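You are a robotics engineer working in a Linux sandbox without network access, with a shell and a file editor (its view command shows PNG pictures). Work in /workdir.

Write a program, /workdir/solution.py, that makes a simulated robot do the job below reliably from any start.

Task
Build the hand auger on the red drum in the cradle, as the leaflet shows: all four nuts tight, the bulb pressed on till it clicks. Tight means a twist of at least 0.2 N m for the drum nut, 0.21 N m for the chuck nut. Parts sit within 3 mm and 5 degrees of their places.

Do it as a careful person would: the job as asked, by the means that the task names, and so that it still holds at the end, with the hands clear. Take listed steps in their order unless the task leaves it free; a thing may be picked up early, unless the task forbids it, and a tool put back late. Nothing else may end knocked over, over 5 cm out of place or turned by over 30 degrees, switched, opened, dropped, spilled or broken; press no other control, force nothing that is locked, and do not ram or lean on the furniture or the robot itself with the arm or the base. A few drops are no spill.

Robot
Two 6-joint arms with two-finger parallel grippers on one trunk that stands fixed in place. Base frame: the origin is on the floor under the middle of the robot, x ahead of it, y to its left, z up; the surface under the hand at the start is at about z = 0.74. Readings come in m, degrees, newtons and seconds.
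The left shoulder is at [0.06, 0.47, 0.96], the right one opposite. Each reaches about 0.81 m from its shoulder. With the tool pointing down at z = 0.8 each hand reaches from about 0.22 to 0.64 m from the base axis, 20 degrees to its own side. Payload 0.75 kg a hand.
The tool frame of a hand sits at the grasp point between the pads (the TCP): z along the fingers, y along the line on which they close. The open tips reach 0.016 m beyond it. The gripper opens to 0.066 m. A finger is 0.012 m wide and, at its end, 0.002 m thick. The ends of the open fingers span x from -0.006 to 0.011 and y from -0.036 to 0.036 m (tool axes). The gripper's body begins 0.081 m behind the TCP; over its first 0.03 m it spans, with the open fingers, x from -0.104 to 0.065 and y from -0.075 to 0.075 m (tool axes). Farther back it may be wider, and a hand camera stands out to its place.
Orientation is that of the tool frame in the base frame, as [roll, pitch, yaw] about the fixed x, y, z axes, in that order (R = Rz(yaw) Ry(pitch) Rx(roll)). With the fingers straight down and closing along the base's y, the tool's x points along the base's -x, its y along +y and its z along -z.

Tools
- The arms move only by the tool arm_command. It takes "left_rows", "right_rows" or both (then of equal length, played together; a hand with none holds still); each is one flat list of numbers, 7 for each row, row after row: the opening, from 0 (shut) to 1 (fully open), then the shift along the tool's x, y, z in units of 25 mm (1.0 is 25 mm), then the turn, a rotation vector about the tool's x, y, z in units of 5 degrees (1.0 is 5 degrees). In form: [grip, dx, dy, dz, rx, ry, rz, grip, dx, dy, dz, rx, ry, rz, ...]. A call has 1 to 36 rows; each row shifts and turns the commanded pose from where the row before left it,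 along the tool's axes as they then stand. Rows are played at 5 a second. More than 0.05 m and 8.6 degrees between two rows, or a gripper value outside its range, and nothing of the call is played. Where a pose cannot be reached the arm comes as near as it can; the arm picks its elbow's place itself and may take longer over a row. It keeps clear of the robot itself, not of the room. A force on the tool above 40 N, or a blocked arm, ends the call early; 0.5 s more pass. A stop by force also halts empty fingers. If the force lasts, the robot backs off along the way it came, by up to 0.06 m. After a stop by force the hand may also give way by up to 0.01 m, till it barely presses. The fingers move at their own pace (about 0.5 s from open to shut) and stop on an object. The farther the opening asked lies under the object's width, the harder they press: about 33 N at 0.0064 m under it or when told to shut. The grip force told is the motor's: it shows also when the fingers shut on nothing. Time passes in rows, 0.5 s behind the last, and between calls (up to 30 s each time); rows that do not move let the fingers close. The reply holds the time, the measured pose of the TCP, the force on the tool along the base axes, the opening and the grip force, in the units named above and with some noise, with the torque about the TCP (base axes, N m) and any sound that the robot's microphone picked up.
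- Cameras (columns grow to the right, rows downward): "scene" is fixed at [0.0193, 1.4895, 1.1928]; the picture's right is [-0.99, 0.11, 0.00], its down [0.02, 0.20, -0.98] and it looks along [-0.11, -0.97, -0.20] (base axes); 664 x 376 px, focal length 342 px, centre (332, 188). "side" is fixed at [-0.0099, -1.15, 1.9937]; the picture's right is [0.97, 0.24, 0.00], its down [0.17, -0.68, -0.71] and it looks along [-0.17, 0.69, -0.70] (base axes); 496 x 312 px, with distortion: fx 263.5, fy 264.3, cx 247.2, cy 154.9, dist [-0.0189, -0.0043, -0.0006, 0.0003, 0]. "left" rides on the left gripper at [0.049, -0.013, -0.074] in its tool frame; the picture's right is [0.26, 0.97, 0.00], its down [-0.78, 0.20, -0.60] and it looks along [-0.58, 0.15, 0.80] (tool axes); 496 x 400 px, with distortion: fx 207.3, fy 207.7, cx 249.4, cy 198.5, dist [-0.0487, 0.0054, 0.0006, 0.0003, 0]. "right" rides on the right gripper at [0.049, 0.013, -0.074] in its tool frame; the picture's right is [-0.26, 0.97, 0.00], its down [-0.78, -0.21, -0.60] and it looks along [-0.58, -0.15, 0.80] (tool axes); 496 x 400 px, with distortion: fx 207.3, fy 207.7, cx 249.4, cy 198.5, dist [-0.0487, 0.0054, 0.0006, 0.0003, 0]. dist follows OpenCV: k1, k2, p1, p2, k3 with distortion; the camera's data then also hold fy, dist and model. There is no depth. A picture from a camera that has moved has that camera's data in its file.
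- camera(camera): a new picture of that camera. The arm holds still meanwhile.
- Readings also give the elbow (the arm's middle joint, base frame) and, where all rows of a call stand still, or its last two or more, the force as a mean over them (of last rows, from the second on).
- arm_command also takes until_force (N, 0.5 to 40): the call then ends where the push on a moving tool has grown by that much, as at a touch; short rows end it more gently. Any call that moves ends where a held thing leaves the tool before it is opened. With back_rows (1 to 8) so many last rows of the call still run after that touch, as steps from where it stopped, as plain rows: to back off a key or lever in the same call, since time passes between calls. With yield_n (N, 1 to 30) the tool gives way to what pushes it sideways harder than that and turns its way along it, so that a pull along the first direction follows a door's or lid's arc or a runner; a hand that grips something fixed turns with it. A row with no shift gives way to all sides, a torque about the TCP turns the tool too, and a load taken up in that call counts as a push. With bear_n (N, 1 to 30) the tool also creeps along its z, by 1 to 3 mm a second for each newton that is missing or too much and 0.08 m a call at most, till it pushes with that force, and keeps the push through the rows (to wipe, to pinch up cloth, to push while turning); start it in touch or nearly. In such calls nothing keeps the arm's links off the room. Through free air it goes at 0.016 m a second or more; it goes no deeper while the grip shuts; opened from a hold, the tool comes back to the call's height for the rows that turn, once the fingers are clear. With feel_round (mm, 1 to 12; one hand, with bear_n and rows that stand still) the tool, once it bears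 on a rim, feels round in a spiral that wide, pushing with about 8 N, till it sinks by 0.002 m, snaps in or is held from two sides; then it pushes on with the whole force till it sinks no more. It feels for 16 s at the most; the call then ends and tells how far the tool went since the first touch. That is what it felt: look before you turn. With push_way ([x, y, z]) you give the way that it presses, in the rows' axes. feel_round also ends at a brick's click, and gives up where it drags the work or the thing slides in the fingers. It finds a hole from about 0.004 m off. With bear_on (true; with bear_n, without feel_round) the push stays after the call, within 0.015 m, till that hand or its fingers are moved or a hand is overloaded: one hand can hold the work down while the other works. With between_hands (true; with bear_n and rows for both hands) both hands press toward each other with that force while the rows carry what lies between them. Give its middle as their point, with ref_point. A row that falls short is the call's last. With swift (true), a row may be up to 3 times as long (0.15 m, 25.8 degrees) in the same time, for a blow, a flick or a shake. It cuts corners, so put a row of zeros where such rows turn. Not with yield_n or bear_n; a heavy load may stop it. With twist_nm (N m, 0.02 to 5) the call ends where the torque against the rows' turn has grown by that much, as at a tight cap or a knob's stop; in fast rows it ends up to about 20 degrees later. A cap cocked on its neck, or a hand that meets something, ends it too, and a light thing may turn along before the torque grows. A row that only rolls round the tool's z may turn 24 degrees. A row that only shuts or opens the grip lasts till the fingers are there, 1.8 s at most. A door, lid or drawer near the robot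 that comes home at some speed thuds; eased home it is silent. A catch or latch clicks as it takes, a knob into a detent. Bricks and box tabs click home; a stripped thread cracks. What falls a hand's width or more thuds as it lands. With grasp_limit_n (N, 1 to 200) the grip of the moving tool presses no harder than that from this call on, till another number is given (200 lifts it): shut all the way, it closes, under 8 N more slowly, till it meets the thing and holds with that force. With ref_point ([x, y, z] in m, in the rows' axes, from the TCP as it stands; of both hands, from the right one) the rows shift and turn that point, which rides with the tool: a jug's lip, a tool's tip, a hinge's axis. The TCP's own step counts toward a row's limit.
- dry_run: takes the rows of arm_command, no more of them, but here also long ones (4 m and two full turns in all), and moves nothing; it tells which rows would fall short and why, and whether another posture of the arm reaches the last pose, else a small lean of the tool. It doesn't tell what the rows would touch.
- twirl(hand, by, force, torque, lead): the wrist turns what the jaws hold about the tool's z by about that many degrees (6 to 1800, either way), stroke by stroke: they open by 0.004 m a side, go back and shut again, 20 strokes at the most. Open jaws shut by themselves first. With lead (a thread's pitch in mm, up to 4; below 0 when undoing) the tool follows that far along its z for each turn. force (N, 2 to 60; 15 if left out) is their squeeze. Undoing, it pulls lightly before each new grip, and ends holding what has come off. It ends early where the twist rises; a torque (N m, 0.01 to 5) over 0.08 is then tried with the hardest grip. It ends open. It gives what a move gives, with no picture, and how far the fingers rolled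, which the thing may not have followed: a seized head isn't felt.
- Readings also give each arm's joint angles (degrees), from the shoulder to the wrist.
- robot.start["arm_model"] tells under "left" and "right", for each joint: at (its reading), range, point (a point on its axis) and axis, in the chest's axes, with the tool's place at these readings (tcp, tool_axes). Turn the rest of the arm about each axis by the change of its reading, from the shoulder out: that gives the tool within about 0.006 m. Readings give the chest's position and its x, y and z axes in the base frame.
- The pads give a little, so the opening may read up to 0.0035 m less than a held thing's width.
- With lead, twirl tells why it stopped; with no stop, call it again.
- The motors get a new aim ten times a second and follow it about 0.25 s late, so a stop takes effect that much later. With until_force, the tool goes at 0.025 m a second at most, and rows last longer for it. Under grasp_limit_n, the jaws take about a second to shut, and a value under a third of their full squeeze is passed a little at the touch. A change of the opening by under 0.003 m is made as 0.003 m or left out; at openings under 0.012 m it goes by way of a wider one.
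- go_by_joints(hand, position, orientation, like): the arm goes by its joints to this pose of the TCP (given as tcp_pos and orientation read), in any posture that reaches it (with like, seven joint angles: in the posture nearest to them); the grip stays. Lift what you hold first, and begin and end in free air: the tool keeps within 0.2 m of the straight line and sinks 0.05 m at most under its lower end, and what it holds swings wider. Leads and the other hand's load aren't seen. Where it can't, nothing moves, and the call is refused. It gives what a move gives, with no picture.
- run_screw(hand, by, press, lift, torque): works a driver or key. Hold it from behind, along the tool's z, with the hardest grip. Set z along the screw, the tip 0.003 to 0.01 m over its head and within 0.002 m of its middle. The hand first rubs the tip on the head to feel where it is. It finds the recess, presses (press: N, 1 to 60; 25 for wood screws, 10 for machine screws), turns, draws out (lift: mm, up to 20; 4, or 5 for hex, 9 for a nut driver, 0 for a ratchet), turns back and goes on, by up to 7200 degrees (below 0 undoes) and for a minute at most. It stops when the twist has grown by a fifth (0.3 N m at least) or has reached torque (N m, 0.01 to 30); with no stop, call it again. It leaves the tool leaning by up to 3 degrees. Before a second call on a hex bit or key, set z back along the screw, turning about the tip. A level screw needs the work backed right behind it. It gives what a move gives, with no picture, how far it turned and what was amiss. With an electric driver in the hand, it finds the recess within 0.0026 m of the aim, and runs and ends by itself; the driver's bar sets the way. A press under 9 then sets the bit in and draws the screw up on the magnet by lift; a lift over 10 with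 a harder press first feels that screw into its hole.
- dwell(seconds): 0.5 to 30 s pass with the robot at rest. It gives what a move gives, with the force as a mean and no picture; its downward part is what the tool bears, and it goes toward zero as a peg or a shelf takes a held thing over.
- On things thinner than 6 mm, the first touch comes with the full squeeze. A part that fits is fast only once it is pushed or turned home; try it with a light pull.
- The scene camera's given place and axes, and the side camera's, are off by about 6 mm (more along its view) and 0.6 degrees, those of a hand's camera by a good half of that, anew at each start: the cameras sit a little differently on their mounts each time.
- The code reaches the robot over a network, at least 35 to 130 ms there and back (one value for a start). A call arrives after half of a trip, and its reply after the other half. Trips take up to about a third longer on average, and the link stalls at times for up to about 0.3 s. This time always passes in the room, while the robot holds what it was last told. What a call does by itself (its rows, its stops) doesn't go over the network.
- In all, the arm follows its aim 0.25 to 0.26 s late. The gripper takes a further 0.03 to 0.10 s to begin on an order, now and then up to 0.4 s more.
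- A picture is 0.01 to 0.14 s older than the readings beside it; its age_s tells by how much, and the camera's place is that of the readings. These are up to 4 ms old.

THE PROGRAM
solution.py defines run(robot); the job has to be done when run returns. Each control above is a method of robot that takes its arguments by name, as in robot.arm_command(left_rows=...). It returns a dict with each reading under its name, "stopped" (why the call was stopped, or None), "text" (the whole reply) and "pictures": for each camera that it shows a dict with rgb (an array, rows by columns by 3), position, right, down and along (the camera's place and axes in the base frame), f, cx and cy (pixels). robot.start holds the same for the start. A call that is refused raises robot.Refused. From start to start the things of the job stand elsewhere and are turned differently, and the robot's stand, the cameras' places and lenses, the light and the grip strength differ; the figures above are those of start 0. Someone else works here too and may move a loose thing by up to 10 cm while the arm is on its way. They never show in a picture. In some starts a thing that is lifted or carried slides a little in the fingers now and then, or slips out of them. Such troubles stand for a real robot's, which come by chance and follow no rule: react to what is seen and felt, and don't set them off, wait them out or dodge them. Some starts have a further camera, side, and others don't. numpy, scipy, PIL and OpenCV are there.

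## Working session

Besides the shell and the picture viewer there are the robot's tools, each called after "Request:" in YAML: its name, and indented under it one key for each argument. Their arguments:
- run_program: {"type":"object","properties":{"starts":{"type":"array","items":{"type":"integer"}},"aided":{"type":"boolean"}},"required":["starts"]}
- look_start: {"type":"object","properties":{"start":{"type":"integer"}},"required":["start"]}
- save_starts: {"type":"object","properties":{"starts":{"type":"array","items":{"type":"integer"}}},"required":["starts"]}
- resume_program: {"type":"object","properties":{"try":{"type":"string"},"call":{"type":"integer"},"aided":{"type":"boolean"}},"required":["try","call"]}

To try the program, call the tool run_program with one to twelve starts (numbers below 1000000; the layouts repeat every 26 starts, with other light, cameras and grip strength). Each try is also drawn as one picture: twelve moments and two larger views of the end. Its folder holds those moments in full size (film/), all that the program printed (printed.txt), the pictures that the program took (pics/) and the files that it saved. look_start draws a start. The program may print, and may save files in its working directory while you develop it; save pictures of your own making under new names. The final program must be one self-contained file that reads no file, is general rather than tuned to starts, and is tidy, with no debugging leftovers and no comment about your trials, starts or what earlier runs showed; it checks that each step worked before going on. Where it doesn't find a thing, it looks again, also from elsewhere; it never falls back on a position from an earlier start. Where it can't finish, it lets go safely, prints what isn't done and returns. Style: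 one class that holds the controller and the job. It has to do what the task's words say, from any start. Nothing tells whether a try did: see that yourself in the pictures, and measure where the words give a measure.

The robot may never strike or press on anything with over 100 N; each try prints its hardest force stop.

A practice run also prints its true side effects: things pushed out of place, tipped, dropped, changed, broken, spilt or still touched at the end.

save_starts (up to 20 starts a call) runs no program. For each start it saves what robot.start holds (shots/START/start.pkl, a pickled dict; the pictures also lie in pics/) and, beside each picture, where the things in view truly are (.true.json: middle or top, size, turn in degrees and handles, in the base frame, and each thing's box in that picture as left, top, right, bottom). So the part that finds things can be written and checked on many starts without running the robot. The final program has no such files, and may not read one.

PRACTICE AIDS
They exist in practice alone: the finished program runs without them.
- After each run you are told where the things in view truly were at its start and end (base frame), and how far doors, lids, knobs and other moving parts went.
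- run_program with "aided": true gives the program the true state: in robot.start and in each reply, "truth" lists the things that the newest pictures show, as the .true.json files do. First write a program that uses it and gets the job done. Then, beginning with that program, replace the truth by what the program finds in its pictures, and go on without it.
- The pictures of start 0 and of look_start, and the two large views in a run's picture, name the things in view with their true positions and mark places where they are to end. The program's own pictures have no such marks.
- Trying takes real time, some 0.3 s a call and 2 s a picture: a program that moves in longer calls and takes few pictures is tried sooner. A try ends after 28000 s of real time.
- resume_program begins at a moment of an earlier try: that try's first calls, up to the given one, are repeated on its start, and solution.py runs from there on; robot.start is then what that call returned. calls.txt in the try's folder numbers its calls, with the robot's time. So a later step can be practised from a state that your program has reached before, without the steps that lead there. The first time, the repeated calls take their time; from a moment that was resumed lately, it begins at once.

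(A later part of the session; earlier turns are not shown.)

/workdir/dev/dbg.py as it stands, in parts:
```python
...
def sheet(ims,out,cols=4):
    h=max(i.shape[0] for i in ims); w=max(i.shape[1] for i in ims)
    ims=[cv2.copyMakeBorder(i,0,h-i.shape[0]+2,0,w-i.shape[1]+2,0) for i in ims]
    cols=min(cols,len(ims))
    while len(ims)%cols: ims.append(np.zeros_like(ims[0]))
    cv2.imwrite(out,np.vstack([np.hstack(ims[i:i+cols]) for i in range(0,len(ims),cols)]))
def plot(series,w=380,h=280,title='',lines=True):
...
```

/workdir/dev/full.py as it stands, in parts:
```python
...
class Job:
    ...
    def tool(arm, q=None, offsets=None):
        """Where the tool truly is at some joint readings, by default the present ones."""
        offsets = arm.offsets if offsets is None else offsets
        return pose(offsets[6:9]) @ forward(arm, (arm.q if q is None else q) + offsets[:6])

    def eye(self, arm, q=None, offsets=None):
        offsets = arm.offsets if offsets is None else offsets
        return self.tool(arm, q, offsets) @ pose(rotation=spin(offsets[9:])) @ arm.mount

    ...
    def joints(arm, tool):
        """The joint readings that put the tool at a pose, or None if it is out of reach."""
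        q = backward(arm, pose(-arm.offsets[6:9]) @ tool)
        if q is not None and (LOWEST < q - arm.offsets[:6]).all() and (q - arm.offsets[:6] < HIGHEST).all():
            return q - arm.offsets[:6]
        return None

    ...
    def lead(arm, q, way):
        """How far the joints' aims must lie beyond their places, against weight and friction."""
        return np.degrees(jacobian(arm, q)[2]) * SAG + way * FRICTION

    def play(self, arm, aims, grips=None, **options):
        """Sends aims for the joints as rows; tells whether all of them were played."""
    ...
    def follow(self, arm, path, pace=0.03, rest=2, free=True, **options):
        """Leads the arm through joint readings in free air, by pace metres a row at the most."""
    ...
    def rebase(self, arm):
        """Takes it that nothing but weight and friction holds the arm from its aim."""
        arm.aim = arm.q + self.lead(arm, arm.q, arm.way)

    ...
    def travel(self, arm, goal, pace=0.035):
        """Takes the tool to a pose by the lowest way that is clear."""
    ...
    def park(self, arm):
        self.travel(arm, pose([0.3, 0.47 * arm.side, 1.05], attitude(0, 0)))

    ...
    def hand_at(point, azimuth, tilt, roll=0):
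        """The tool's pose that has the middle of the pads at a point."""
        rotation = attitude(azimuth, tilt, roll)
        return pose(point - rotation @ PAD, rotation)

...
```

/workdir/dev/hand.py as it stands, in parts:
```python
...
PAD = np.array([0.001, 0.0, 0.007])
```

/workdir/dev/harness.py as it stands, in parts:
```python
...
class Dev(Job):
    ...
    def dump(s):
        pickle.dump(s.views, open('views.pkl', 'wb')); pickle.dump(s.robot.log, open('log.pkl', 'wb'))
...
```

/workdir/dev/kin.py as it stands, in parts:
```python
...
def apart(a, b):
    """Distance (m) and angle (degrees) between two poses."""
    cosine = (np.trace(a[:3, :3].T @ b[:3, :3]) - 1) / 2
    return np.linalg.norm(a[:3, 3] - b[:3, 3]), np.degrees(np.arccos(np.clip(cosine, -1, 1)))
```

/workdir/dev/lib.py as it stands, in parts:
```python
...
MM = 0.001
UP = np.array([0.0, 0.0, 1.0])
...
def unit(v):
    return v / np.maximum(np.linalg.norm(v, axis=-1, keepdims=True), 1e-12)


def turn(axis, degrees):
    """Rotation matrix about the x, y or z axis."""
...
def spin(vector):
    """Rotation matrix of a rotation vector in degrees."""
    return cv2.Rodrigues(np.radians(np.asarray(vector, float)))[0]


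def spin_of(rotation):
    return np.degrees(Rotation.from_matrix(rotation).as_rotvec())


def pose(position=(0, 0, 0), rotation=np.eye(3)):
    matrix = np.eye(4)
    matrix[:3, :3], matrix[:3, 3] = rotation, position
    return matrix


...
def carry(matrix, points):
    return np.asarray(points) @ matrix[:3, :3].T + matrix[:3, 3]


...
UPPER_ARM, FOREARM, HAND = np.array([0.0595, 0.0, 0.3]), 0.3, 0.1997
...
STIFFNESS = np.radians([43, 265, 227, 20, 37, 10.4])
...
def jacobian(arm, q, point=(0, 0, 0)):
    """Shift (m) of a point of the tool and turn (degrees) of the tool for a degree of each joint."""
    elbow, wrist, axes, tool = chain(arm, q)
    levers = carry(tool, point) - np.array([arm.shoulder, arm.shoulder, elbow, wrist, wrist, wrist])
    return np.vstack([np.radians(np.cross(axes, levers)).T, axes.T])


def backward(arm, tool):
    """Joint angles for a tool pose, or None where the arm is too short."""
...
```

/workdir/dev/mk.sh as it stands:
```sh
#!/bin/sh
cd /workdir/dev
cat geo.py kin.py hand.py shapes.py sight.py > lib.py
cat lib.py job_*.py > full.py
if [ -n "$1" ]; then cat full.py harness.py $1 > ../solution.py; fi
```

```bash
cd /workdir; cat > tmp/tq2.py <<'E'
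import sys; sys.path.insert(0,'/workdir/dev')
from lib import *; from dbg import *
np.set_printoptions(precision=2,suppress=True,linewidth=200)
L=pickle.load(open(f'/workdir/runs/{sys.argv[1]}/log.pkl','rb')); a,b=int(sys.argv[2]),int(sys.argv[3]); h=sys.argv[4] if len(sys.argv)>4 else 'left'
arm=Bag(shoulder=np.array([.06,.47*(1 if h=='left' else -1),.96])); q0=None
for l in L:
    r=l['r']
    if h+'_tcp_pos' not in r: continue
    T=pose(r[h+'_tcp_pos'],Rotation.from_euler('xyz',r[h+'_orientation'],degrees=True).as_matrix()); q=backward(arm,T)
    J=np.degrees(jacobian(arm,q)[:3]); F=np.array(r.get(h+'_mean force',r[h+'_force'])); tau=-np.linalg.solve(J[:,:3],J@J.T@F)
    if a<=l['n']<=b and q0 is not None:
        rows=np.array(l['kw'].get(h+'_rows',[0]*7)).reshape(-1,7); C=T0
        for w in rows: C=C@pose(w[1:4]*.025,spin(w[4:]*5))
        qc=backward(arm,C)
        print(l['n'],len(rows),'cmd',(qc-q0)[:3],'got',(q-q0)[:3],'dlag',(qc-q)[:3],'dtau/kp',(tau-tau0)/STIFFNESS[:3],'tau',tau,'M',jacobian(arm,q)[3:,3:].T@r[h+'_ft_torque'])
    q0,T0,tau0=q,T,tau
E
python tmp/tq2.py 016_start0 59 82; python tmp/tq2.py 015_start0 10 30
```

```text
60 7 cmd [-0.    4.02  4.2 ] got [-0.02  1.82  4.04] dlag [0.02 2.2  0.16] dtau/kp [ 0.31  0.62 -1.05] tau [-0.11  2.48  3.39] M [-0.07  0.28 -0.06]
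61 2 cmd [ 0.   -2.22  0.24] got [-0.02 -0.03  0.16] dlag [ 0.02 -2.19  0.09] dtau/kp [-0.01 -0.51  0.83] tau [-0.11  0.1   6.68] M [-0.09  0.01 -0.05]
63 2 cmd [0. 0. 0.] got [-0.01 -0.04  0.38] dlag [ 0.01  0.04 -0.38] dtau/kp [ 0.09 -0.09 -0.43] tau [-0.05 -0.31  4.99] M [-0.08 -0.22 -0.05]
64 2 cmd [0. 0. 0.] got [ 0.05 -0.05  0.09] dlag [-0.05  0.05 -0.09] dtau/kp [-0.11 -0.   -0.25] tau [-0.13 -0.32  4.01] M [-0.09 -0.21 -0.06]
65 6 cmd [ 0.06 -1.66 -3.76] got [ 0.01 -0.29 -2.69] dlag [ 0.04 -1.37 -1.07] dtau/kp [ 0.89 -1.52 -2.49] tau [ 0.54 -7.33 -5.86] M [ 0.04 -0.21 -0.01]
67 36 cmd [-26.25   3.47 -16.75] got [-27.06   1.68 -18.77] dlag [0.81 1.79 2.02] dtau/kp [-0.32  1.48  1.89] tau [ 0.3  -0.47  1.62] M [0.01 0.25 0.04]
68 2 cmd [0. 0. 0.] got [0.07 0.07 0.04] dlag [-0.07 -0.07 -0.04] dtau/kp [-0.02  0.03 -0.06] tau [ 0.29 -0.32  1.38] M [-0.01  0.31  0.01]
70 6 cmd [ 0.5  -2.68  5.68] got [ 0.41 -0.06  5.44] dlag [ 0.09 -2.63  0.24] dtau/kp [ 0.04 -0.67  1.52] tau [ 0.31 -3.4   7.4 ] M [ 0.03  0.32 -0.03]
71 2 cmd [ 0.08 -0.3  -0.  ] got [ 0.09 -0.22  0.48] dlag [-0.01 -0.09 -0.49] dtau/kp [-0.72 -0.2  -0.1 ] tau [-0.23 -4.33  6.99] M [-0.07  0.26 -0.06]
72 2 cmd [ 0.03 -0.34 -0.  ] got [ 0.07 -0.49  0.3 ] dlag [-0.04  0.14 -0.3 ] dtau/kp [ 0.38 -0.14 -0.82] tau [ 0.06 -4.99  3.75] M [-0.12 -0.19 -0.05]
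73 2 cmd [-0.3  -0.01 -1.04] got [-0.12 -0.29 -0.01] dlag [-0.18  0.28 -1.03] dtau/kp [-0.59 -0.19 -1.36] tau [-0.38 -5.86 -1.63] M [0.03 0.3  0.05]
74 2 cmd [0.34 2.18 1.49] got [0.21 0.01 1.13] dlag [0.13 2.17 0.37] dtau/kp [0.7  0.89 1.24] tau [ 0.14 -1.73  3.28] M [-0.11  0.12 -0.03]
75 2 cmd [-0.41 -2.29 -1.26] got [-0.27 -0.15 -0.71] dlag [-0.14 -2.14 -0.55] dtau/kp [ 0.18 -1.21 -2.46] tau [ 0.28 -7.31 -6.46] M [-0.04 -0.17 -0.01]
76 2 cmd [0.43 2.19 1.32] got [ 0.33 -0.07  0.09] dlag [0.11 2.26 1.23] dtau/kp [-0.36  1.05  0.81] tau [ 0.   -2.45 -3.26] M [-0.12 -0.19 -0.08]
78 2 cmd [-0.5   0.8  -1.88] got [-0.3   0.42 -1.15] dlag [-0.2   0.38 -0.73] dtau/kp [ 0.84 -0.19 -2.22] tau [  0.63  -3.34 -12.07] M [ 0.05 -0.15  0.06]
80 2 cmd [0. 0. 0.] got [ 0.    0.14 -0.6 ] dlag [-0.   -0.14  0.6 ] dtau/kp [-0.67  0.38  1.13] tau [ 0.13 -1.58 -7.6 ] M [0.1  0.14 0.06]
81 5 cmd [-0.07 -7.26 -1.49] got [-0.08 -5.69 -1.24] dlag [ 0.   -1.57 -0.25] dtau/kp [-0.8  -0.42  0.94] tau [-0.47 -3.51 -3.9 ] M [ 0.02 -0.22  0.01]
10 18 cmd [  1.54  40.16 -38.03] got [  1.49  38.94 -37.51] dlag [ 0.05  1.22 -0.52] dtau/kp [-1.81  0.13 -2.35] tau [ 0.42 -0.67 -6.6 ] M [ 0.05 -0.18  0.01]
12 9 cmd [ -0.51  15.93 -33.44] got [ -0.29  15.75 -32.64] dlag [-0.22  0.18 -0.8 ] dtau/kp [-0.93  0.03 -0.74] tau [-0.28 -0.54 -9.54] M [ 0.11 -0.22  0.01]
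14 20 cmd [-12.75 -17.09  36.81] got [-12.52 -15.16  36.08] dlag [-0.23 -1.94  0.73] dtau/kp [ 2.18 -0.09  3.89] tau [ 1.35 -0.97  5.88] M [-0.12  0.26 -0.06]
16 8 cmd [-12.36   8.95   6.67] got [-12.38   6.85   6.52] dlag [0.01 2.1  0.16] dtau/kp [-1.81  0.61 -0.94] tau [-0.01  1.85  2.17] M [-0.09 -0.26 -0.04]
18 18 cmd [ 23.75 -48.15  52.81] got [ 23.04 -47.34  52.59] dlag [ 0.72 -0.81  0.22] dtau/kp [ 1.15 -0.6   0.02] tau [ 0.85 -0.91  2.25] M [-0.04  0.24 -0.04]
20 36 cmd [ 18.62  22.21 -42.55] got [ 18.93  20.84 -41.26] dlag [-0.31  1.37 -1.29] dtau/kp [ 0.81  0.19 -1.86] tau [ 1.46 -0.06 -5.11] M [ 0.12 -0.15  0.07]
21 12 cmd [10.59 26.59 -9.38] got [ 10.33  27.06 -11.14] dlag [ 0.25 -0.46  1.76] dtau/kp [-3.27  0.45  1.94] tau [-1.    2.05  2.59] M [0.1  0.22 0.04]
23 8 cmd [-12.35  -9.89  -6.99] got [-11.89  -7.89  -5.79] dlag [-0.46 -2.   -1.2 ] dtau/kp [ 0.62 -1.13 -1.34] tau [-0.53 -3.18 -2.72] M [-0.09  0.24 -0.08]
25 22 cmd [-13.8   10.88 -24.02] got [-14.03   9.18 -24.71] dlag [0.24 1.7  0.68] dtau/kp [ 0.56  0.59 -1.42] tau [-0.11 -0.46 -8.35] M [-0.09 -0.25 -0.04]
27 11 cmd [ -0.23 -21.05  45.02] got [ -0.26 -19.39  44.57] dlag [ 0.04 -1.66  0.44] dtau/kp [-0.26 -0.07  3.1 ] tau [-0.3  -0.8   3.95] M [-0.12  0.27 -0.11]
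29 15 cmd [ 36.11 -35.54   3.47] got [ 37.35 -36.58   3.97] dlag [-1.24  1.04 -0.5 ] dtau/kp [ 0.63 -0.09 -0.02] tau [ 0.17 -1.23  3.88] M [ 0.05 -0.22 -0.01]
30 1 cmd [0. 0. 0.] got [ 0.05 -0.05  0.1 ] dlag [-0.05  0.05 -0.1 ] dtau/kp [ 0.06  0.01 -0.48] tau [ 0.22 -1.2   1.99] M [-0.   -0.19 -0.01]
```

```bash
cd /workdir; sed -e 's/J=np.degrees(jacobian(arm,q)\[:3\]);/J=np.degrees(jacobian(arm,q,(0,0,-HAND))[:3]);/; s/tau=-np.linalg.solve(J\[:,:3\],J@J.T@F)/tau=-J[:,:3].T@F/' tmp/tq2.py > tmp/tq3.py; python tmp/tq3.py 016_start0 59 82; python tmp/tq3.py 015_start0 10 30
```

```text
60 7 cmd [-0.    4.02  4.2 ] got [-0.02  1.82  4.04] dlag [0.02 2.2  0.16] dtau/kp [0.28 0.94 0.05] tau [-0.09  1.79  1.63] M [-0.07  0.28 -0.06]
61 2 cmd [ 0.   -2.22  0.24] got [-0.02 -0.03  0.16] dlag [ 0.02 -2.19  0.09] dtau/kp [-0.05 -0.79 -0.01] tau [-0.13 -1.89  1.58] M [-0.09  0.01 -0.05]
63 2 cmd [0. 0. 0.] got [-0.01 -0.04  0.38] dlag [ 0.01  0.04 -0.38] dtau/kp [ 0.08  0.01 -0.13] tau [-0.07 -1.84  1.06] M [-0.08 -0.22 -0.05]
64 2 cmd [0. 0. 0.] got [ 0.05 -0.05  0.09] dlag [-0.05  0.05 -0.09] dtau/kp [-0.07  0.06 -0.06] tau [-0.13 -1.56  0.83] M [-0.09 -0.21 -0.06]
65 6 cmd [ 0.06 -1.66 -3.76] got [ 0.01 -0.29 -2.69] dlag [ 0.04 -1.37 -1.07] dtau/kp [ 0.75 -1.1  -1.21] tau [ 0.43 -6.63 -3.97] M [ 0.04 -0.21 -0.01]
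67 36 cmd [-26.25   3.47 -16.75] got [-27.06   1.68 -18.77] dlag [0.81 1.79 2.02] dtau/kp [-0.27  1.24  1.01] tau [ 0.23 -0.92  0.02] M [0.01 0.25 0.04]
68 2 cmd [0. 0. 0.] got [0.07 0.07 0.04] dlag [-0.07 -0.07 -0.04] dtau/kp [-0.02  0.05  0.01] tau [ 0.22 -0.69  0.05] M [-0.01  0.31  0.01]
70 6 cmd [ 0.5  -2.68  5.68] got [ 0.41 -0.06  5.44] dlag [ 0.09 -2.63  0.24] dtau/kp [ 0.23 -1.09 -0.07] tau [ 0.4  -5.73 -0.22] M [ 0.03  0.32 -0.03]
71 2 cmd [ 0.08 -0.3  -0.  ] got [ 0.09 -0.22  0.48] dlag [-0.01 -0.09 -0.49] dtau/kp [-0.55 -0.21 -0.11] tau [-0.01 -6.69 -0.64] M [-0.07  0.26 -0.06]
72 2 cmd [ 0.03 -0.34 -0.  ] got [ 0.07 -0.49  0.3 ] dlag [-0.04  0.14 -0.3 ] dtau/kp [ 0.24  0.02 -0.2 ] tau [ 0.17 -6.59 -1.43] M [-0.12 -0.19 -0.05]
73 2 cmd [-0.3  -0.01 -1.04] got [-0.12 -0.29 -0.01] dlag [-0.18  0.28 -1.03] dtau/kp [-0.55  0.09 -0.31] tau [-0.24 -6.18 -2.65] M [0.03 0.3  0.05]
74 2 cmd [0.34 2.18 1.49] got [0.21 0.01 1.13] dlag [0.13 2.17 0.37] dtau/kp [0.56 0.73 0.63] tau [ 0.18 -2.82 -0.15] M [-0.11  0.12 -0.03]
75 2 cmd [-0.41 -2.29 -1.26] got [-0.27 -0.15 -0.71] dlag [-0.14 -2.14 -0.55] dtau/kp [ 0.07 -0.81 -0.98] tau [ 0.23 -6.55 -4.03] M [-0.04 -0.17 -0.01]
76 2 cmd [0.43 2.19 1.32] got [ 0.33 -0.07  0.09] dlag [0.11 2.26 1.23] dtau/kp [-0.31  1.    0.63] tau [-0.01 -1.91 -1.53] M [-0.12 -0.19 -0.08]
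78 2 cmd [-0.5   0.8  -1.88] got [-0.3   0.42 -1.15] dlag [-0.2   0.38 -0.73] dtau/kp [ 0.49  0.27 -0.45] tau [ 0.36 -0.65 -3.3 ] M [ 0.05 -0.15  0.06]
80 2 cmd [0. 0. 0.] got [ 0.    0.14 -0.6 ] dlag [-0.   -0.14  0.6 ] dtau/kp [-0.48  0.18  0.37] tau [ 0.01  0.17 -1.84] M [0.1  0.14 0.06]
81 5 cmd [-0.07 -7.26 -1.49] got [-0.08 -5.69 -1.24] dlag [ 0.   -1.57 -0.25] dtau/kp [-0.48 -0.69 -0.06] tau [-0.36 -3.   -2.1 ] M [ 0.02 -0.22  0.01]
10 18 cmd [  1.54  40.16 -38.03] got [  1.49  38.94 -37.51] dlag [ 0.05  1.22 -0.52] dtau/kp [ 0.4   0.66 -0.85] tau [ 0.35  1.23 -1.99] M [ 0.05 -0.18  0.01]
12 9 cmd [ -0.51  15.93 -33.44] got [ -0.29  15.75 -32.64] dlag [-0.22  0.18 -0.8 ] dtau/kp [-0.84  0.05  0.13] tau [-0.28  1.46 -1.49] M [ 0.11 -0.22  0.01]
14 20 cmd [-12.75 -17.09  36.81] got [-12.52 -15.16  36.08] dlag [-0.23 -1.94  0.73] dtau/kp [ 0.21 -0.88  0.76] tau [-0.13 -2.59  1.52] M [-0.12  0.26 -0.06]
16 8 cmd [-12.36   8.95   6.67] got [-12.38   6.85   6.52] dlag [0.01 2.1  0.16] dtau/kp [-0.28  0.86 -0.05] tau [-0.34  1.39  1.32] M [-0.09 -0.26 -0.04]
18 18 cmd [ 23.75 -48.15  52.81] got [ 23.04 -47.34  52.59] dlag [ 0.72 -0.81  0.22] dtau/kp [ 1.05 -0.65  0.02] tau [ 0.45 -1.63  1.41] M [-0.04  0.24 -0.04]
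20 36 cmd [ 18.62  22.21 -42.55] got [ 18.93  20.84 -41.26] dlag [-0.31  1.37 -1.29] dtau/kp [-0.29  0.62 -0.83] tau [ 0.23  1.23 -1.87] M [ 0.12 -0.15  0.07]
21 12 cmd [10.59 26.59 -9.38] got [ 10.33  27.06 -11.14] dlag [ 0.25 -0.46  1.76] dtau/kp [-0.87  0.08  0.86] tau [-0.42  1.58  1.54] M [0.1  0.22 0.04]
23 8 cmd [-12.35  -9.89  -6.99] got [-11.89  -7.89  -5.79] dlag [-0.46 -2.   -1.2 ] dtau/kp [-0.03 -0.91 -0.84] tau [-0.44 -2.65 -1.79] M [-0.09  0.24 -0.08]
25 22 cmd [-13.8   10.88 -24.02] got [-14.03   9.18 -24.71] dlag [0.24 1.7  0.68] dtau/kp [0.27 0.91 0.02] tau [-0.24  1.58 -1.7 ] M [-0.09 -0.25 -0.04]
27 11 cmd [ -0.23 -21.05  45.02] got [ -0.26 -19.39  44.57] dlag [ 0.04 -1.66  0.44] dtau/kp [ 0.09 -0.82  0.82] tau [-0.17 -2.24  1.53] M [-0.12  0.27 -0.11]
29 15 cmd [ 36.11 -35.54   3.47] got [ 37.35 -36.58   3.97] dlag [-1.24  1.04 -0.5 ] dtau/kp [ 0.4   0.14 -0.09] tau [ 0.13 -1.6   1.16] M [ 0.05 -0.22 -0.01]
30 1 cmd [0. 0. 0.] got [ 0.05 -0.05  0.1 ] dlag [-0.05  0.05 -0.1 ] dtau/kp [ 0.03  0.04 -0.23] tau [ 0.16 -1.43  0.23] M [-0.   -0.19 -0.01]
```

```bash
cd /workdir; ls runs/012_start0 runs/013_start1 runs/011_start3; python - <<'E'
import pickle,numpy as np
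for r in ('012_start0','013_start1','011_start3'):
    L=pickle.load(open(f'/workdir/runs/{r}/log.pkl','rb'))
    print(r,type(L),len(L))
    if isinstance(L,tuple): L=L[0]
    if isinstance(L,list):
        print(L[0].keys()); 
        from collections import Counter; print(Counter(l['tag'] for l in L))
    else: print(L.keys())
E
```

```text
runs/011_start3:
calls.txt
film
film.png
log.pkl
pics
printed.txt
solution.py

runs/012_start0:
calls.txt
film
film.png
log.pkl
pics
printed.txt
solution.py

runs/013_start1:
calls.txt
film
film.png
log.pkl
pics
printed.txt
solution.py
012_start0 <class 'list'> 195
dict_keys(['h', 'q0', 'a0', 'q', 'aim', 'n', 'tag', 'r'])
Counter({'A0': 48, 'A2': 48, 'A3': 48, 'A4': 48, 'big': 3})
013_start1 <class 'dict'> 10
dict_keys(['dwell', 'zero', 'other', 'tiny', 'zero8', 'wig', 'wig4', 'wighold', 'until', 'yield'])
011_start3 <class 'list'> 943
dict_keys(['h', 'q0', 'a0', 'q', 'aim', 'n', 'tag', 'r'])
Counter({'A1': 62, 'B1': 62, 'C1': 62, 'A0': 56, 'A2': 56, 'A3': 56, 'A4': 56, 'B0': 56, 'B2': 56, 'B3': 56, 'B4': 56, 'C0': 56, 'C2': 56, 'C3': 56, 'C4': 56, 'Adown': 25, 'Bdown': 25, 'Cdown': 25, 'big': 9, '': 1})
```

```bash
cd /workdir; cat > tmp/tq4.py <<'E'
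import sys; sys.path.insert(0,'/workdir/dev')
from lib import *; from dbg import *
np.set_printoptions(precision=2,suppress=True,linewidth=200)
L=pickle.load(open('/workdir/runs/011_start3/log.pkl','rb')); arm=Bag(shoulder=np.array([.06,.47,.96]))
def torque(q,r,h='left'):
    J=jacobian(arm,q,(0,0,-HAND)); F=np.array(r.get(h+'_mean force',r[h+'_force']))
    return -np.r_[np.degrees(J[:3,:3]).T@F,J[3:,3:].T@r[h+'_ft_torque']]
ims=[]
for P in 'AB':
  for row in range(2):
    for j in range(5):
        S=[l for l in L if l['tag']==f'{P}{j}']; a=np.cumsum([(l['aim']-l['a0'])[j] for l in S]); q=np.array([l['q'][j] for l in S])-S[0]['q0'][j]; t=np.array([torque(l['q'],l['r'])[j] for l in S]); n=np.arange(len(S))
        ims.append(plot([(n,a),(n,q),(n,t/abs(t).max()*abs(a).max()*.5)],298,230,f'{P}{j}') if row==0 else plot([(a-q,t)],298,230,'lag,tau'))
sheet(ims,'tmp/v.png',5)
E
python tmp/tq4.py
```

```text
(no output)
```

View /workdir/tmp/v.png

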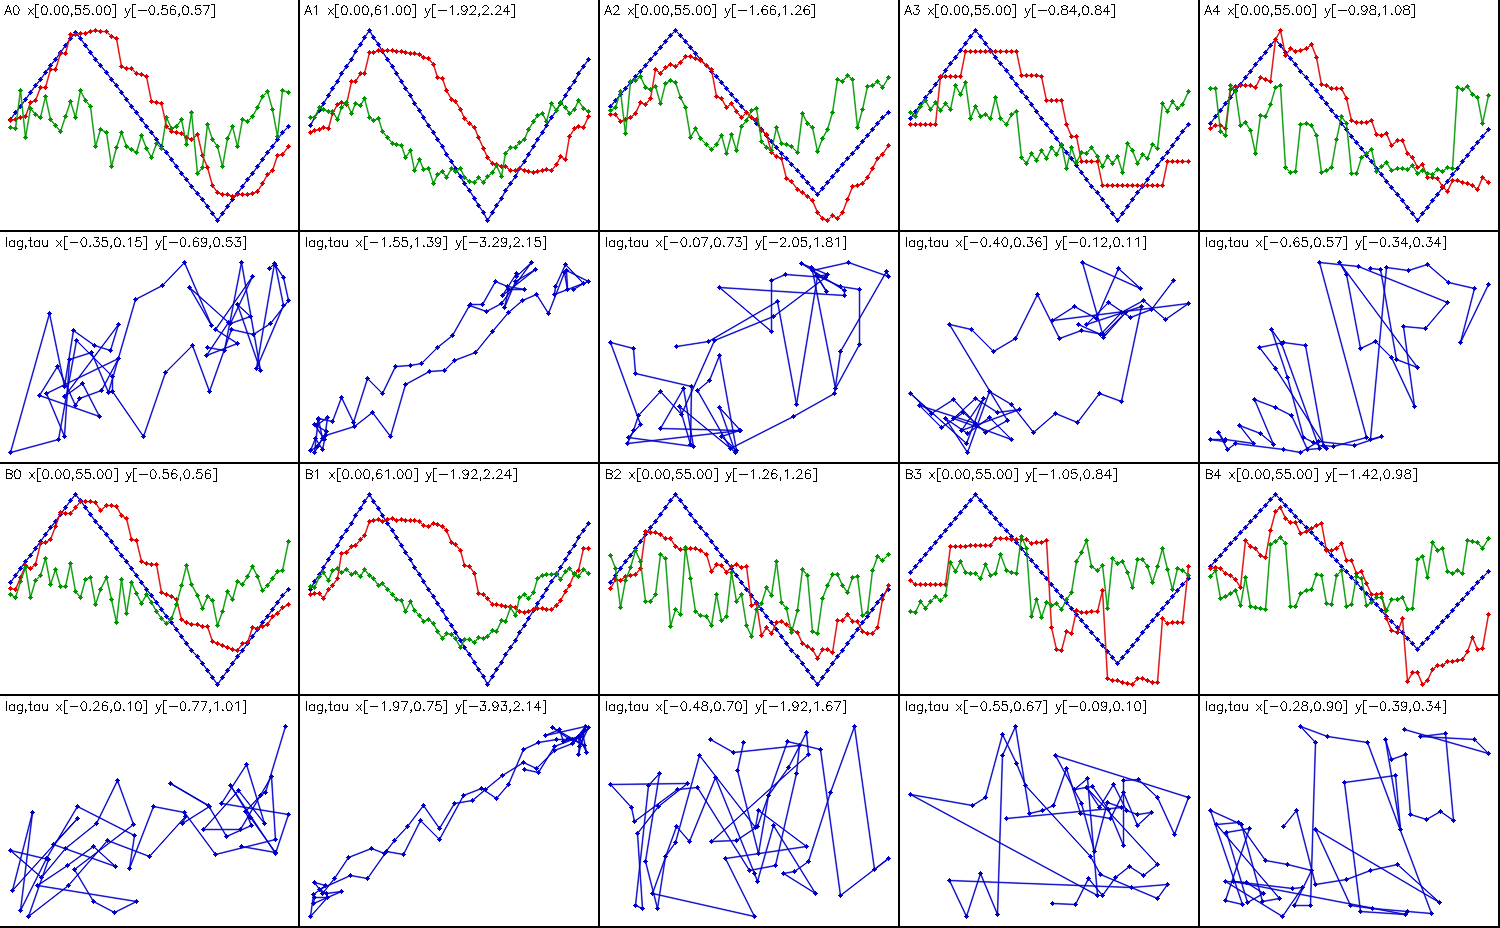

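```bash
cd /workdir; cat > dev/e4.py <<'E'
from scipy.optimize import nnls
import itertools
FLIPS=[c for n in range(4) for c in itertools.combinations(range(6),n)]
def correct(j,arm,tool,point,risk,gain=1.0,rest=1,rot=1.0):
    now=j.tool(arm); miss=np.r_[carry(tool,point)-carry(now,point),spin_of(tool[:3,:3]@now[:3,:3].T)]
    w=np.array([1/MM,1/MM,.3/MM,.4*rot,.4*rot,.4*rot]); S=jacobian(arm,arm.q+arm.offsets[:6],point)*w[:,None]; best=None
    base=np.where(arm.way==0,1,arm.way)
    for f in FLIPS:
        way=base.copy(); way[list(f)]*=-1
        u,r=nnls(np.vstack([S*way,.1*np.eye(6)]),np.r_[miss*w,np.zeros(6)]); c=r*r+sum(risk[k]**2 for k in f)
        if best is None or c<best[0]: best=c,way,u
    _,way,u=best
    aim=arm.q+way*u+j.lead(arm,arm.q+way*u,way-(1-gain)*(way-arm.way)); arm.way=way
    j.play(arm,[aim]*(1+rest)); j.rebase(arm)
    return way!=base
def begin(robot): return Dev(robot)
def main(j):
    L,R=j.arms; rng=np.random.default_rng(int(j.robot.start['left_tcp_pos'][0]*1e4)); j.park(R); out=[]
    risk=np.array([1,.6,1.0,.4,.5,.1])
    for k in range(6):
        while True:
            G=j.hand_at(np.array([rng.uniform(.45,.6),rng.uniform(0,.2),rng.uniform(.93,1.0)]),rng.uniform(-70,-10),rng.uniform(30,45)); q=j.joints(L,G)
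            if q is not None and 32<q[2]<85 and j.joints(L,pose(UP*.04)@G) is not None: break
        for mode in 'ABCD':
            j.travel(L,pose(UP*.035+rng.normal(0,.003,3))@G); M=[]; F=[]
            for h in (18,14,11,8,6,4,2,0,-2):
                T=pose(UP*h*MM)@G
                if mode=='A': j.follow(L,[j.joints(L,T)],rest=1); f=0
                elif mode=='B': f=correct(j,L,T,PAD,risk*.6,.8).sum()
                elif mode=='C': f=correct(j,L,T,PAD,risk*1.5,.8).sum()
                elif mode=='D':
                    rad=unit((G[:3,3]-L.shoulder)*[1,1,0]); T=pose((rad+np.cross(UP,rad))*.2*max(h-4,0)*MM)@T; f=correct(j,L,T,PAD,risk*1.5,.8).sum()
                now=j.tool(L); m=turn('z',-q[0])@(carry(now,PAD)-carry(T,PAD))*1000; M.append(np.r_[m,apart(now,T)[1],f])
            out.append((mode,q,np.array(M)))
    pickle.dump(out,open('out.pkl','wb'))
E
dev/mk.sh e4.py; python -c "import solution"
```

```text
(no output)
```

Request:
run_program:
  starts: [0,1,2]
  aided: true

```text
start 0: the program ran to its end; ended at 261 s after 241 calls; force stops 0; side effects: none; picture: runs/017_start0/film.png
truly, at the start (base frame, m): cable coil middle [0.625, 0.358, 0.838], turned -96.0 degrees; drum cover middle [0.421, 0.311, 0.804], turned -60.0 degrees; thrust ring middle [0.614, 0.204, 0.744], turned 58.0 degrees; pistol grip middle [0.591, -0.093, 0.763], turned 2.0 degrees; cable collet middle [0.393, 0.027, 0.747], turned 149.0 degrees; drum nut middle [0.321, -0.046, 0.747], turned -125.0 degrees; drum nut middle [0.661, -0.163, 0.747], turned 102.0 degrees; drum nut middle [0.53, -0.211, 0.747], turned -40.0 degrees; chuck nut middle [0.319, -0.193, 0.758], turned 10.0 degrees; auger bulb middle [0.412, -0.236, 0.763], turned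 11.0 degrees; auger parts board middle [0.4, -0.115, 0.749], turned -90.0 degrees; auger drum middle [0.538, 0.1, 0.787], turned -90.0 degrees; thick washer middle [0.407, -0.319, 0.758], turned -90.0 degrees; thick washer middle [0.407, -0.373, 0.758], turned -90.0 degrees; sleeve board middle [0.435, -0.4, 0.751], turned -90.0 degrees; thumb nut middle [0.407, -0.427, 0.756], turned -90.0 degrees
truly, at the end (base frame, m): cable coil middle [0.625, 0.358, 0.838], turned -96.0 degrees; drum cover middle [0.421, 0.311, 0.804], turned -60.0 degrees; thrust ring middle [0.614, 0.204, 0.744], turned 58.0 degrees; pistol grip middle [0.591, -0.093, 0.763], turned 2.0 degrees; cable collet middle [0.393, 0.027, 0.747], turned 149.0 degrees; drum nut middle [0.321, -0.046, 0.747], turned -125.0 degrees; drum nut middle [0.53, -0.211, 0.747], turned -40.0 degrees; chuck nut middle [0.319, -0.193, 0.758], turned 10.0 degrees; auger bulb middle [0.412, -0.236, 0.763], turned 11.0 degrees; auger drum middle [0.538, 0.1, 0.787], turned -90.0 degrees; leaflet middle [0.83, 0.092, 0.873], turned -89.0 degrees; thumb nut middle [0.407, -0.481, 0.756], turned -90.0 degrees; thumb nut middle [0.407, -0.427, 0.756], turned -90.0 degrees; thick washer middle [0.407, -0.373, 0.758], turned -90.0 degrees; long sleeve middle [0.467, -0.481, 0.766], turned -90.0 degrees; long sleeve middle [0.467, -0.427, 0.766], turned -90.0 degrees
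[241 261s 105] end

start 1: the program ran to its end; ended at 261 s after 241 calls; force stops 0; side effects: none; picture: runs/017_start1/film.png
truly, at the start (base frame, m): cable coil middle [0.616, 0.353, 0.838], turned 90.0 degrees; drum cover middle [0.421, 0.361, 0.804], turned -60.0 degrees; thrust ring middle [0.462, -0.199, 0.744], turned 82.0 degrees; pistol grip middle [0.592, -0.063, 0.763], turned 100.0 degrees; cable collet middle [0.543, -0.157, 0.747], turned -8.0 degrees; drum nut middle [0.648, 0.072, 0.747], turned -8.0 degrees; drum nut middle [0.391, -0.172, 0.747], turned 112.0 degrees; drum nut middle [0.336, -0.197, 0.747], turned 145.0 degrees; chuck nut middle [0.406, 0.197, 0.758], turned -29.0 degrees; auger bulb middle [0.396, 0.095, 0.763], turned -136.0 degrees; auger parts board middle [0.4, -0.065, 0.749], turned -90.0 degrees; auger drum middle [0.538, 0.15, 0.787], turned -90.0 degrees; thick washer middle [0.407, -0.269, 0.758], turned -90.0 degrees; short sleeve middle [0.467, -0.269, 0.762], turned -90.0 degrees; thick washer middle [0.407, -0.323, 0.758], turned -90.0 degrees; short sleeve middle [0.467, -0.323, 0.762], turned -90.0 degrees
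truly, at the end (base frame, m): cable coil middle [0.616, 0.353, 0.838], turned 90.0 degrees; drum cover middle [0.421, 0.361, 0.804], turned -60.0 degrees; thrust ring middle [0.462, -0.199, 0.744], turned 82.0 degrees; pistol grip middle [0.592, -0.063, 0.763], turned 100.0 degrees; drum nut middle [0.648, 0.072, 0.747], turned -8.0 degrees; drum nut middle [0.391, -0.172, 0.747], turned 112.0 degrees; drum nut middle [0.336, -0.197, 0.747], turned 145.0 degrees; chuck nut middle [0.406, 0.197, 0.758], turned -29.0 degrees; auger bulb middle [0.396, 0.095, 0.763], turned -136.0 degrees; auger drum middle [0.538, 0.15, 0.787], turned -90.0 degrees; leaflet middle [0.808, 0.229, 0.873], turned -85.0 degrees; auger parts board middle [0.4, -0.065, 0.749], turned -90.0 degrees; thumb nut middle [0.407, -0.431, 0.756], turned -90.0 degrees; thumb nut middle [0.407, -0.377, 0.756], turned -90.0 degrees; long sleeve middle [0.467, -0.431, 0.766], turned -90.0 degrees; long sleeve middle [0.467, -0.377, 0.766], turned -90.0 degrees
[241 261s 103] end

start 2: the program ran to its end; ended at 252 s after 241 calls; force stops 0; side effects: none; picture: runs/017_start2/film.png
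truly, at the start (base frame, m): cable coil middle [0.64, 0.359, 0.838], turned 94.0 degrees; drum cover middle [0.421, 0.311, 0.804], turned -60.0 degrees; thrust ring middle [0.393, 0.12, 0.744], turned 162.0 degrees; pistol grip middle [0.537, -0.121, 0.763], turned -138.0 degrees; cable collet middle [0.356, 0.019, 0.747], turned 40.0 degrees; drum nut middle [0.405, 0.004, 0.747], turned 44.0 degrees; drum nut middle [0.402, 0.059, 0.747], turned -34.0 degrees; drum nut middle [0.457, -0.246, 0.747], turned 138.0 degrees; chuck nut middle [0.545, -0.257, 0.758], turned 112.0 degrees; auger bulb middle [0.362, -0.251, 0.763], turned -30.0 degrees; auger parts board middle [0.4, -0.115, 0.749], turned -90.0 degrees; auger drum middle [0.537, 0.1, 0.787], turned -90.0 degrees; thick washer middle [0.407, -0.319, 0.758], turned -90.0 degrees; short sleeve middle [0.467, -0.319, 0.762], turned -90.0 degrees; thick washer middle [0.407, -0.373, 0.758], turned -90.0 degrees; short sleeve middle [0.467, -0.373, 0.762], turned -90.0 degrees
truly, at the end (base frame, m): cable coil middle [0.64, 0.359, 0.838], turned 94.0 degrees; drum cover middle [0.421, 0.311, 0.804], turned -60.0 degrees; thrust ring middle [0.393, 0.12, 0.744], turned 162.0 degrees; pistol grip middle [0.537, -0.121, 0.763], turned -138.0 degrees; cable collet middle [0.356, 0.019, 0.747], turned 40.0 degrees; drum nut middle [0.405, 0.004, 0.747], turned 44.0 degrees; drum nut middle [0.402, 0.059, 0.747], turned -34.0 degrees; drum nut middle [0.457, -0.246, 0.747], turned 138.0 degrees; chuck nut middle [0.545, -0.257, 0.758], turned 112.0 degrees; auger bulb middle [0.362, -0.251, 0.763], turned -30.0 degrees; auger drum middle [0.537, 0.1, 0.787], turned -90.0 degrees; thumb nut middle [0.407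, -0.481, 0.756], turned -90.0 degrees; thumb nut middle [0.407, -0.427, 0.756], turned -90.0 degrees; auger parts board middle [0.4, -0.115, 0.749], turned -90.0 degrees; thick washer middle [0.407, -0.373, 0.758], turned -90.0 degrees; long sleeve middle [0.467, -0.481, 0.766], turned -90.0 degrees
[241 252s 102] end
```

```bash
cd /workdir; cat > tmp/o.py <<'E'
import pickle,glob,sys,numpy as np
np.set_printoptions(precision=2,suppress=True,linewidth=200)
O=sum([pickle.load(open(f,'rb')) for f in glob.glob(f'/workdir/runs/{sys.argv[1]}_*/out.pkl')],[])
for m in sorted({o[0] for o in O}):
    A=np.array([o[2] for o in O if o[0]==m]); print(m,len(A))
    for k,n in enumerate(['rad','tan','z','rot','flips']): print('  ',n,'rms',np.sqrt((A[:,:,k]**2).mean(0)),'mean',A[:,-4:,k].mean().round(2))
E
python tmp/o.py 017
```

```text
A 18
   rad rms [0.9  0.71 0.65 0.67 0.78 0.89 0.94 1.   0.98] mean -0.01
   tan rms [0.93 0.84 0.74 0.72 0.89 0.62 0.81 0.6  0.95] mean 0.03
   z rms [2.94 2.13 1.45 2.5  1.69 1.45 2.08 1.26 1.06] mean 0.08
   rot rms [0.38 0.38 0.39 0.38 0.29 0.29 0.4  0.42 0.4 ] mean 0.34
   flips rms [0. 0. 0. 0. 0. 0. 0. 0. 0.] mean 0.0
B 18
   rad rms [0.91 0.89 0.67 0.51 0.47 0.32 0.54 0.44 0.49] mean 0.01
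   tan rms [0.76 0.65 0.44 0.61 0.51 0.35 0.65 0.7  0.51] mean -0.12
   z rms [6.03 1.63 2.95 2.39 2.84 2.5  1.06 1.5  1.92] mean 0.11
   rot rms [1.27 1.48 1.46 1.35 1.34 1.05 0.89 1.02 1.  ] mean 0.83
   flips rms [2.68 1.67 0.82 1.31 0.94 0.78 0.53 0.58 0.91] mean 0.29
C 18
   rad rms [1.06 0.58 0.63 0.64 0.63 0.55 0.37 0.52 0.62] mean 0.04
   tan rms [0.73 0.72 0.59 0.33 0.41 0.46 0.57 0.55 0.51] mean -0.03
   z rms [7.32 2.73 1.17 1.74 2.07 1.87 1.56 1.92 1.94] mean 0.72
   rot rms [1.92 2.69 3.16 3.37 3.73 3.9  4.01 4.23 4.53] mean 4.1
   flips rms [1.7  0.33 0.   0.33 0.24 0.24 0.24 0.24 0.33] mean 0.07
D 18
   rad rms [1.13 0.77 0.77 0.78 0.57 0.66 0.48 0.43 0.47] mean 0.03
   tan rms [1.06 0.94 0.79 1.   0.54 0.49 0.53 0.41 0.62] mean -0.04
   z rms [5.48 1.71 1.13 1.42 1.3  1.9  1.66 1.3  1.57] mean 0.57
   rot rms [1.67 2.08 2.3  2.61 2.85 2.85 3.18 3.24 3.35] mean 2.68
   flips rms [1.2  0.24 0.   0.   0.   0.   0.   0.24 0.  ] mean 0.01
```

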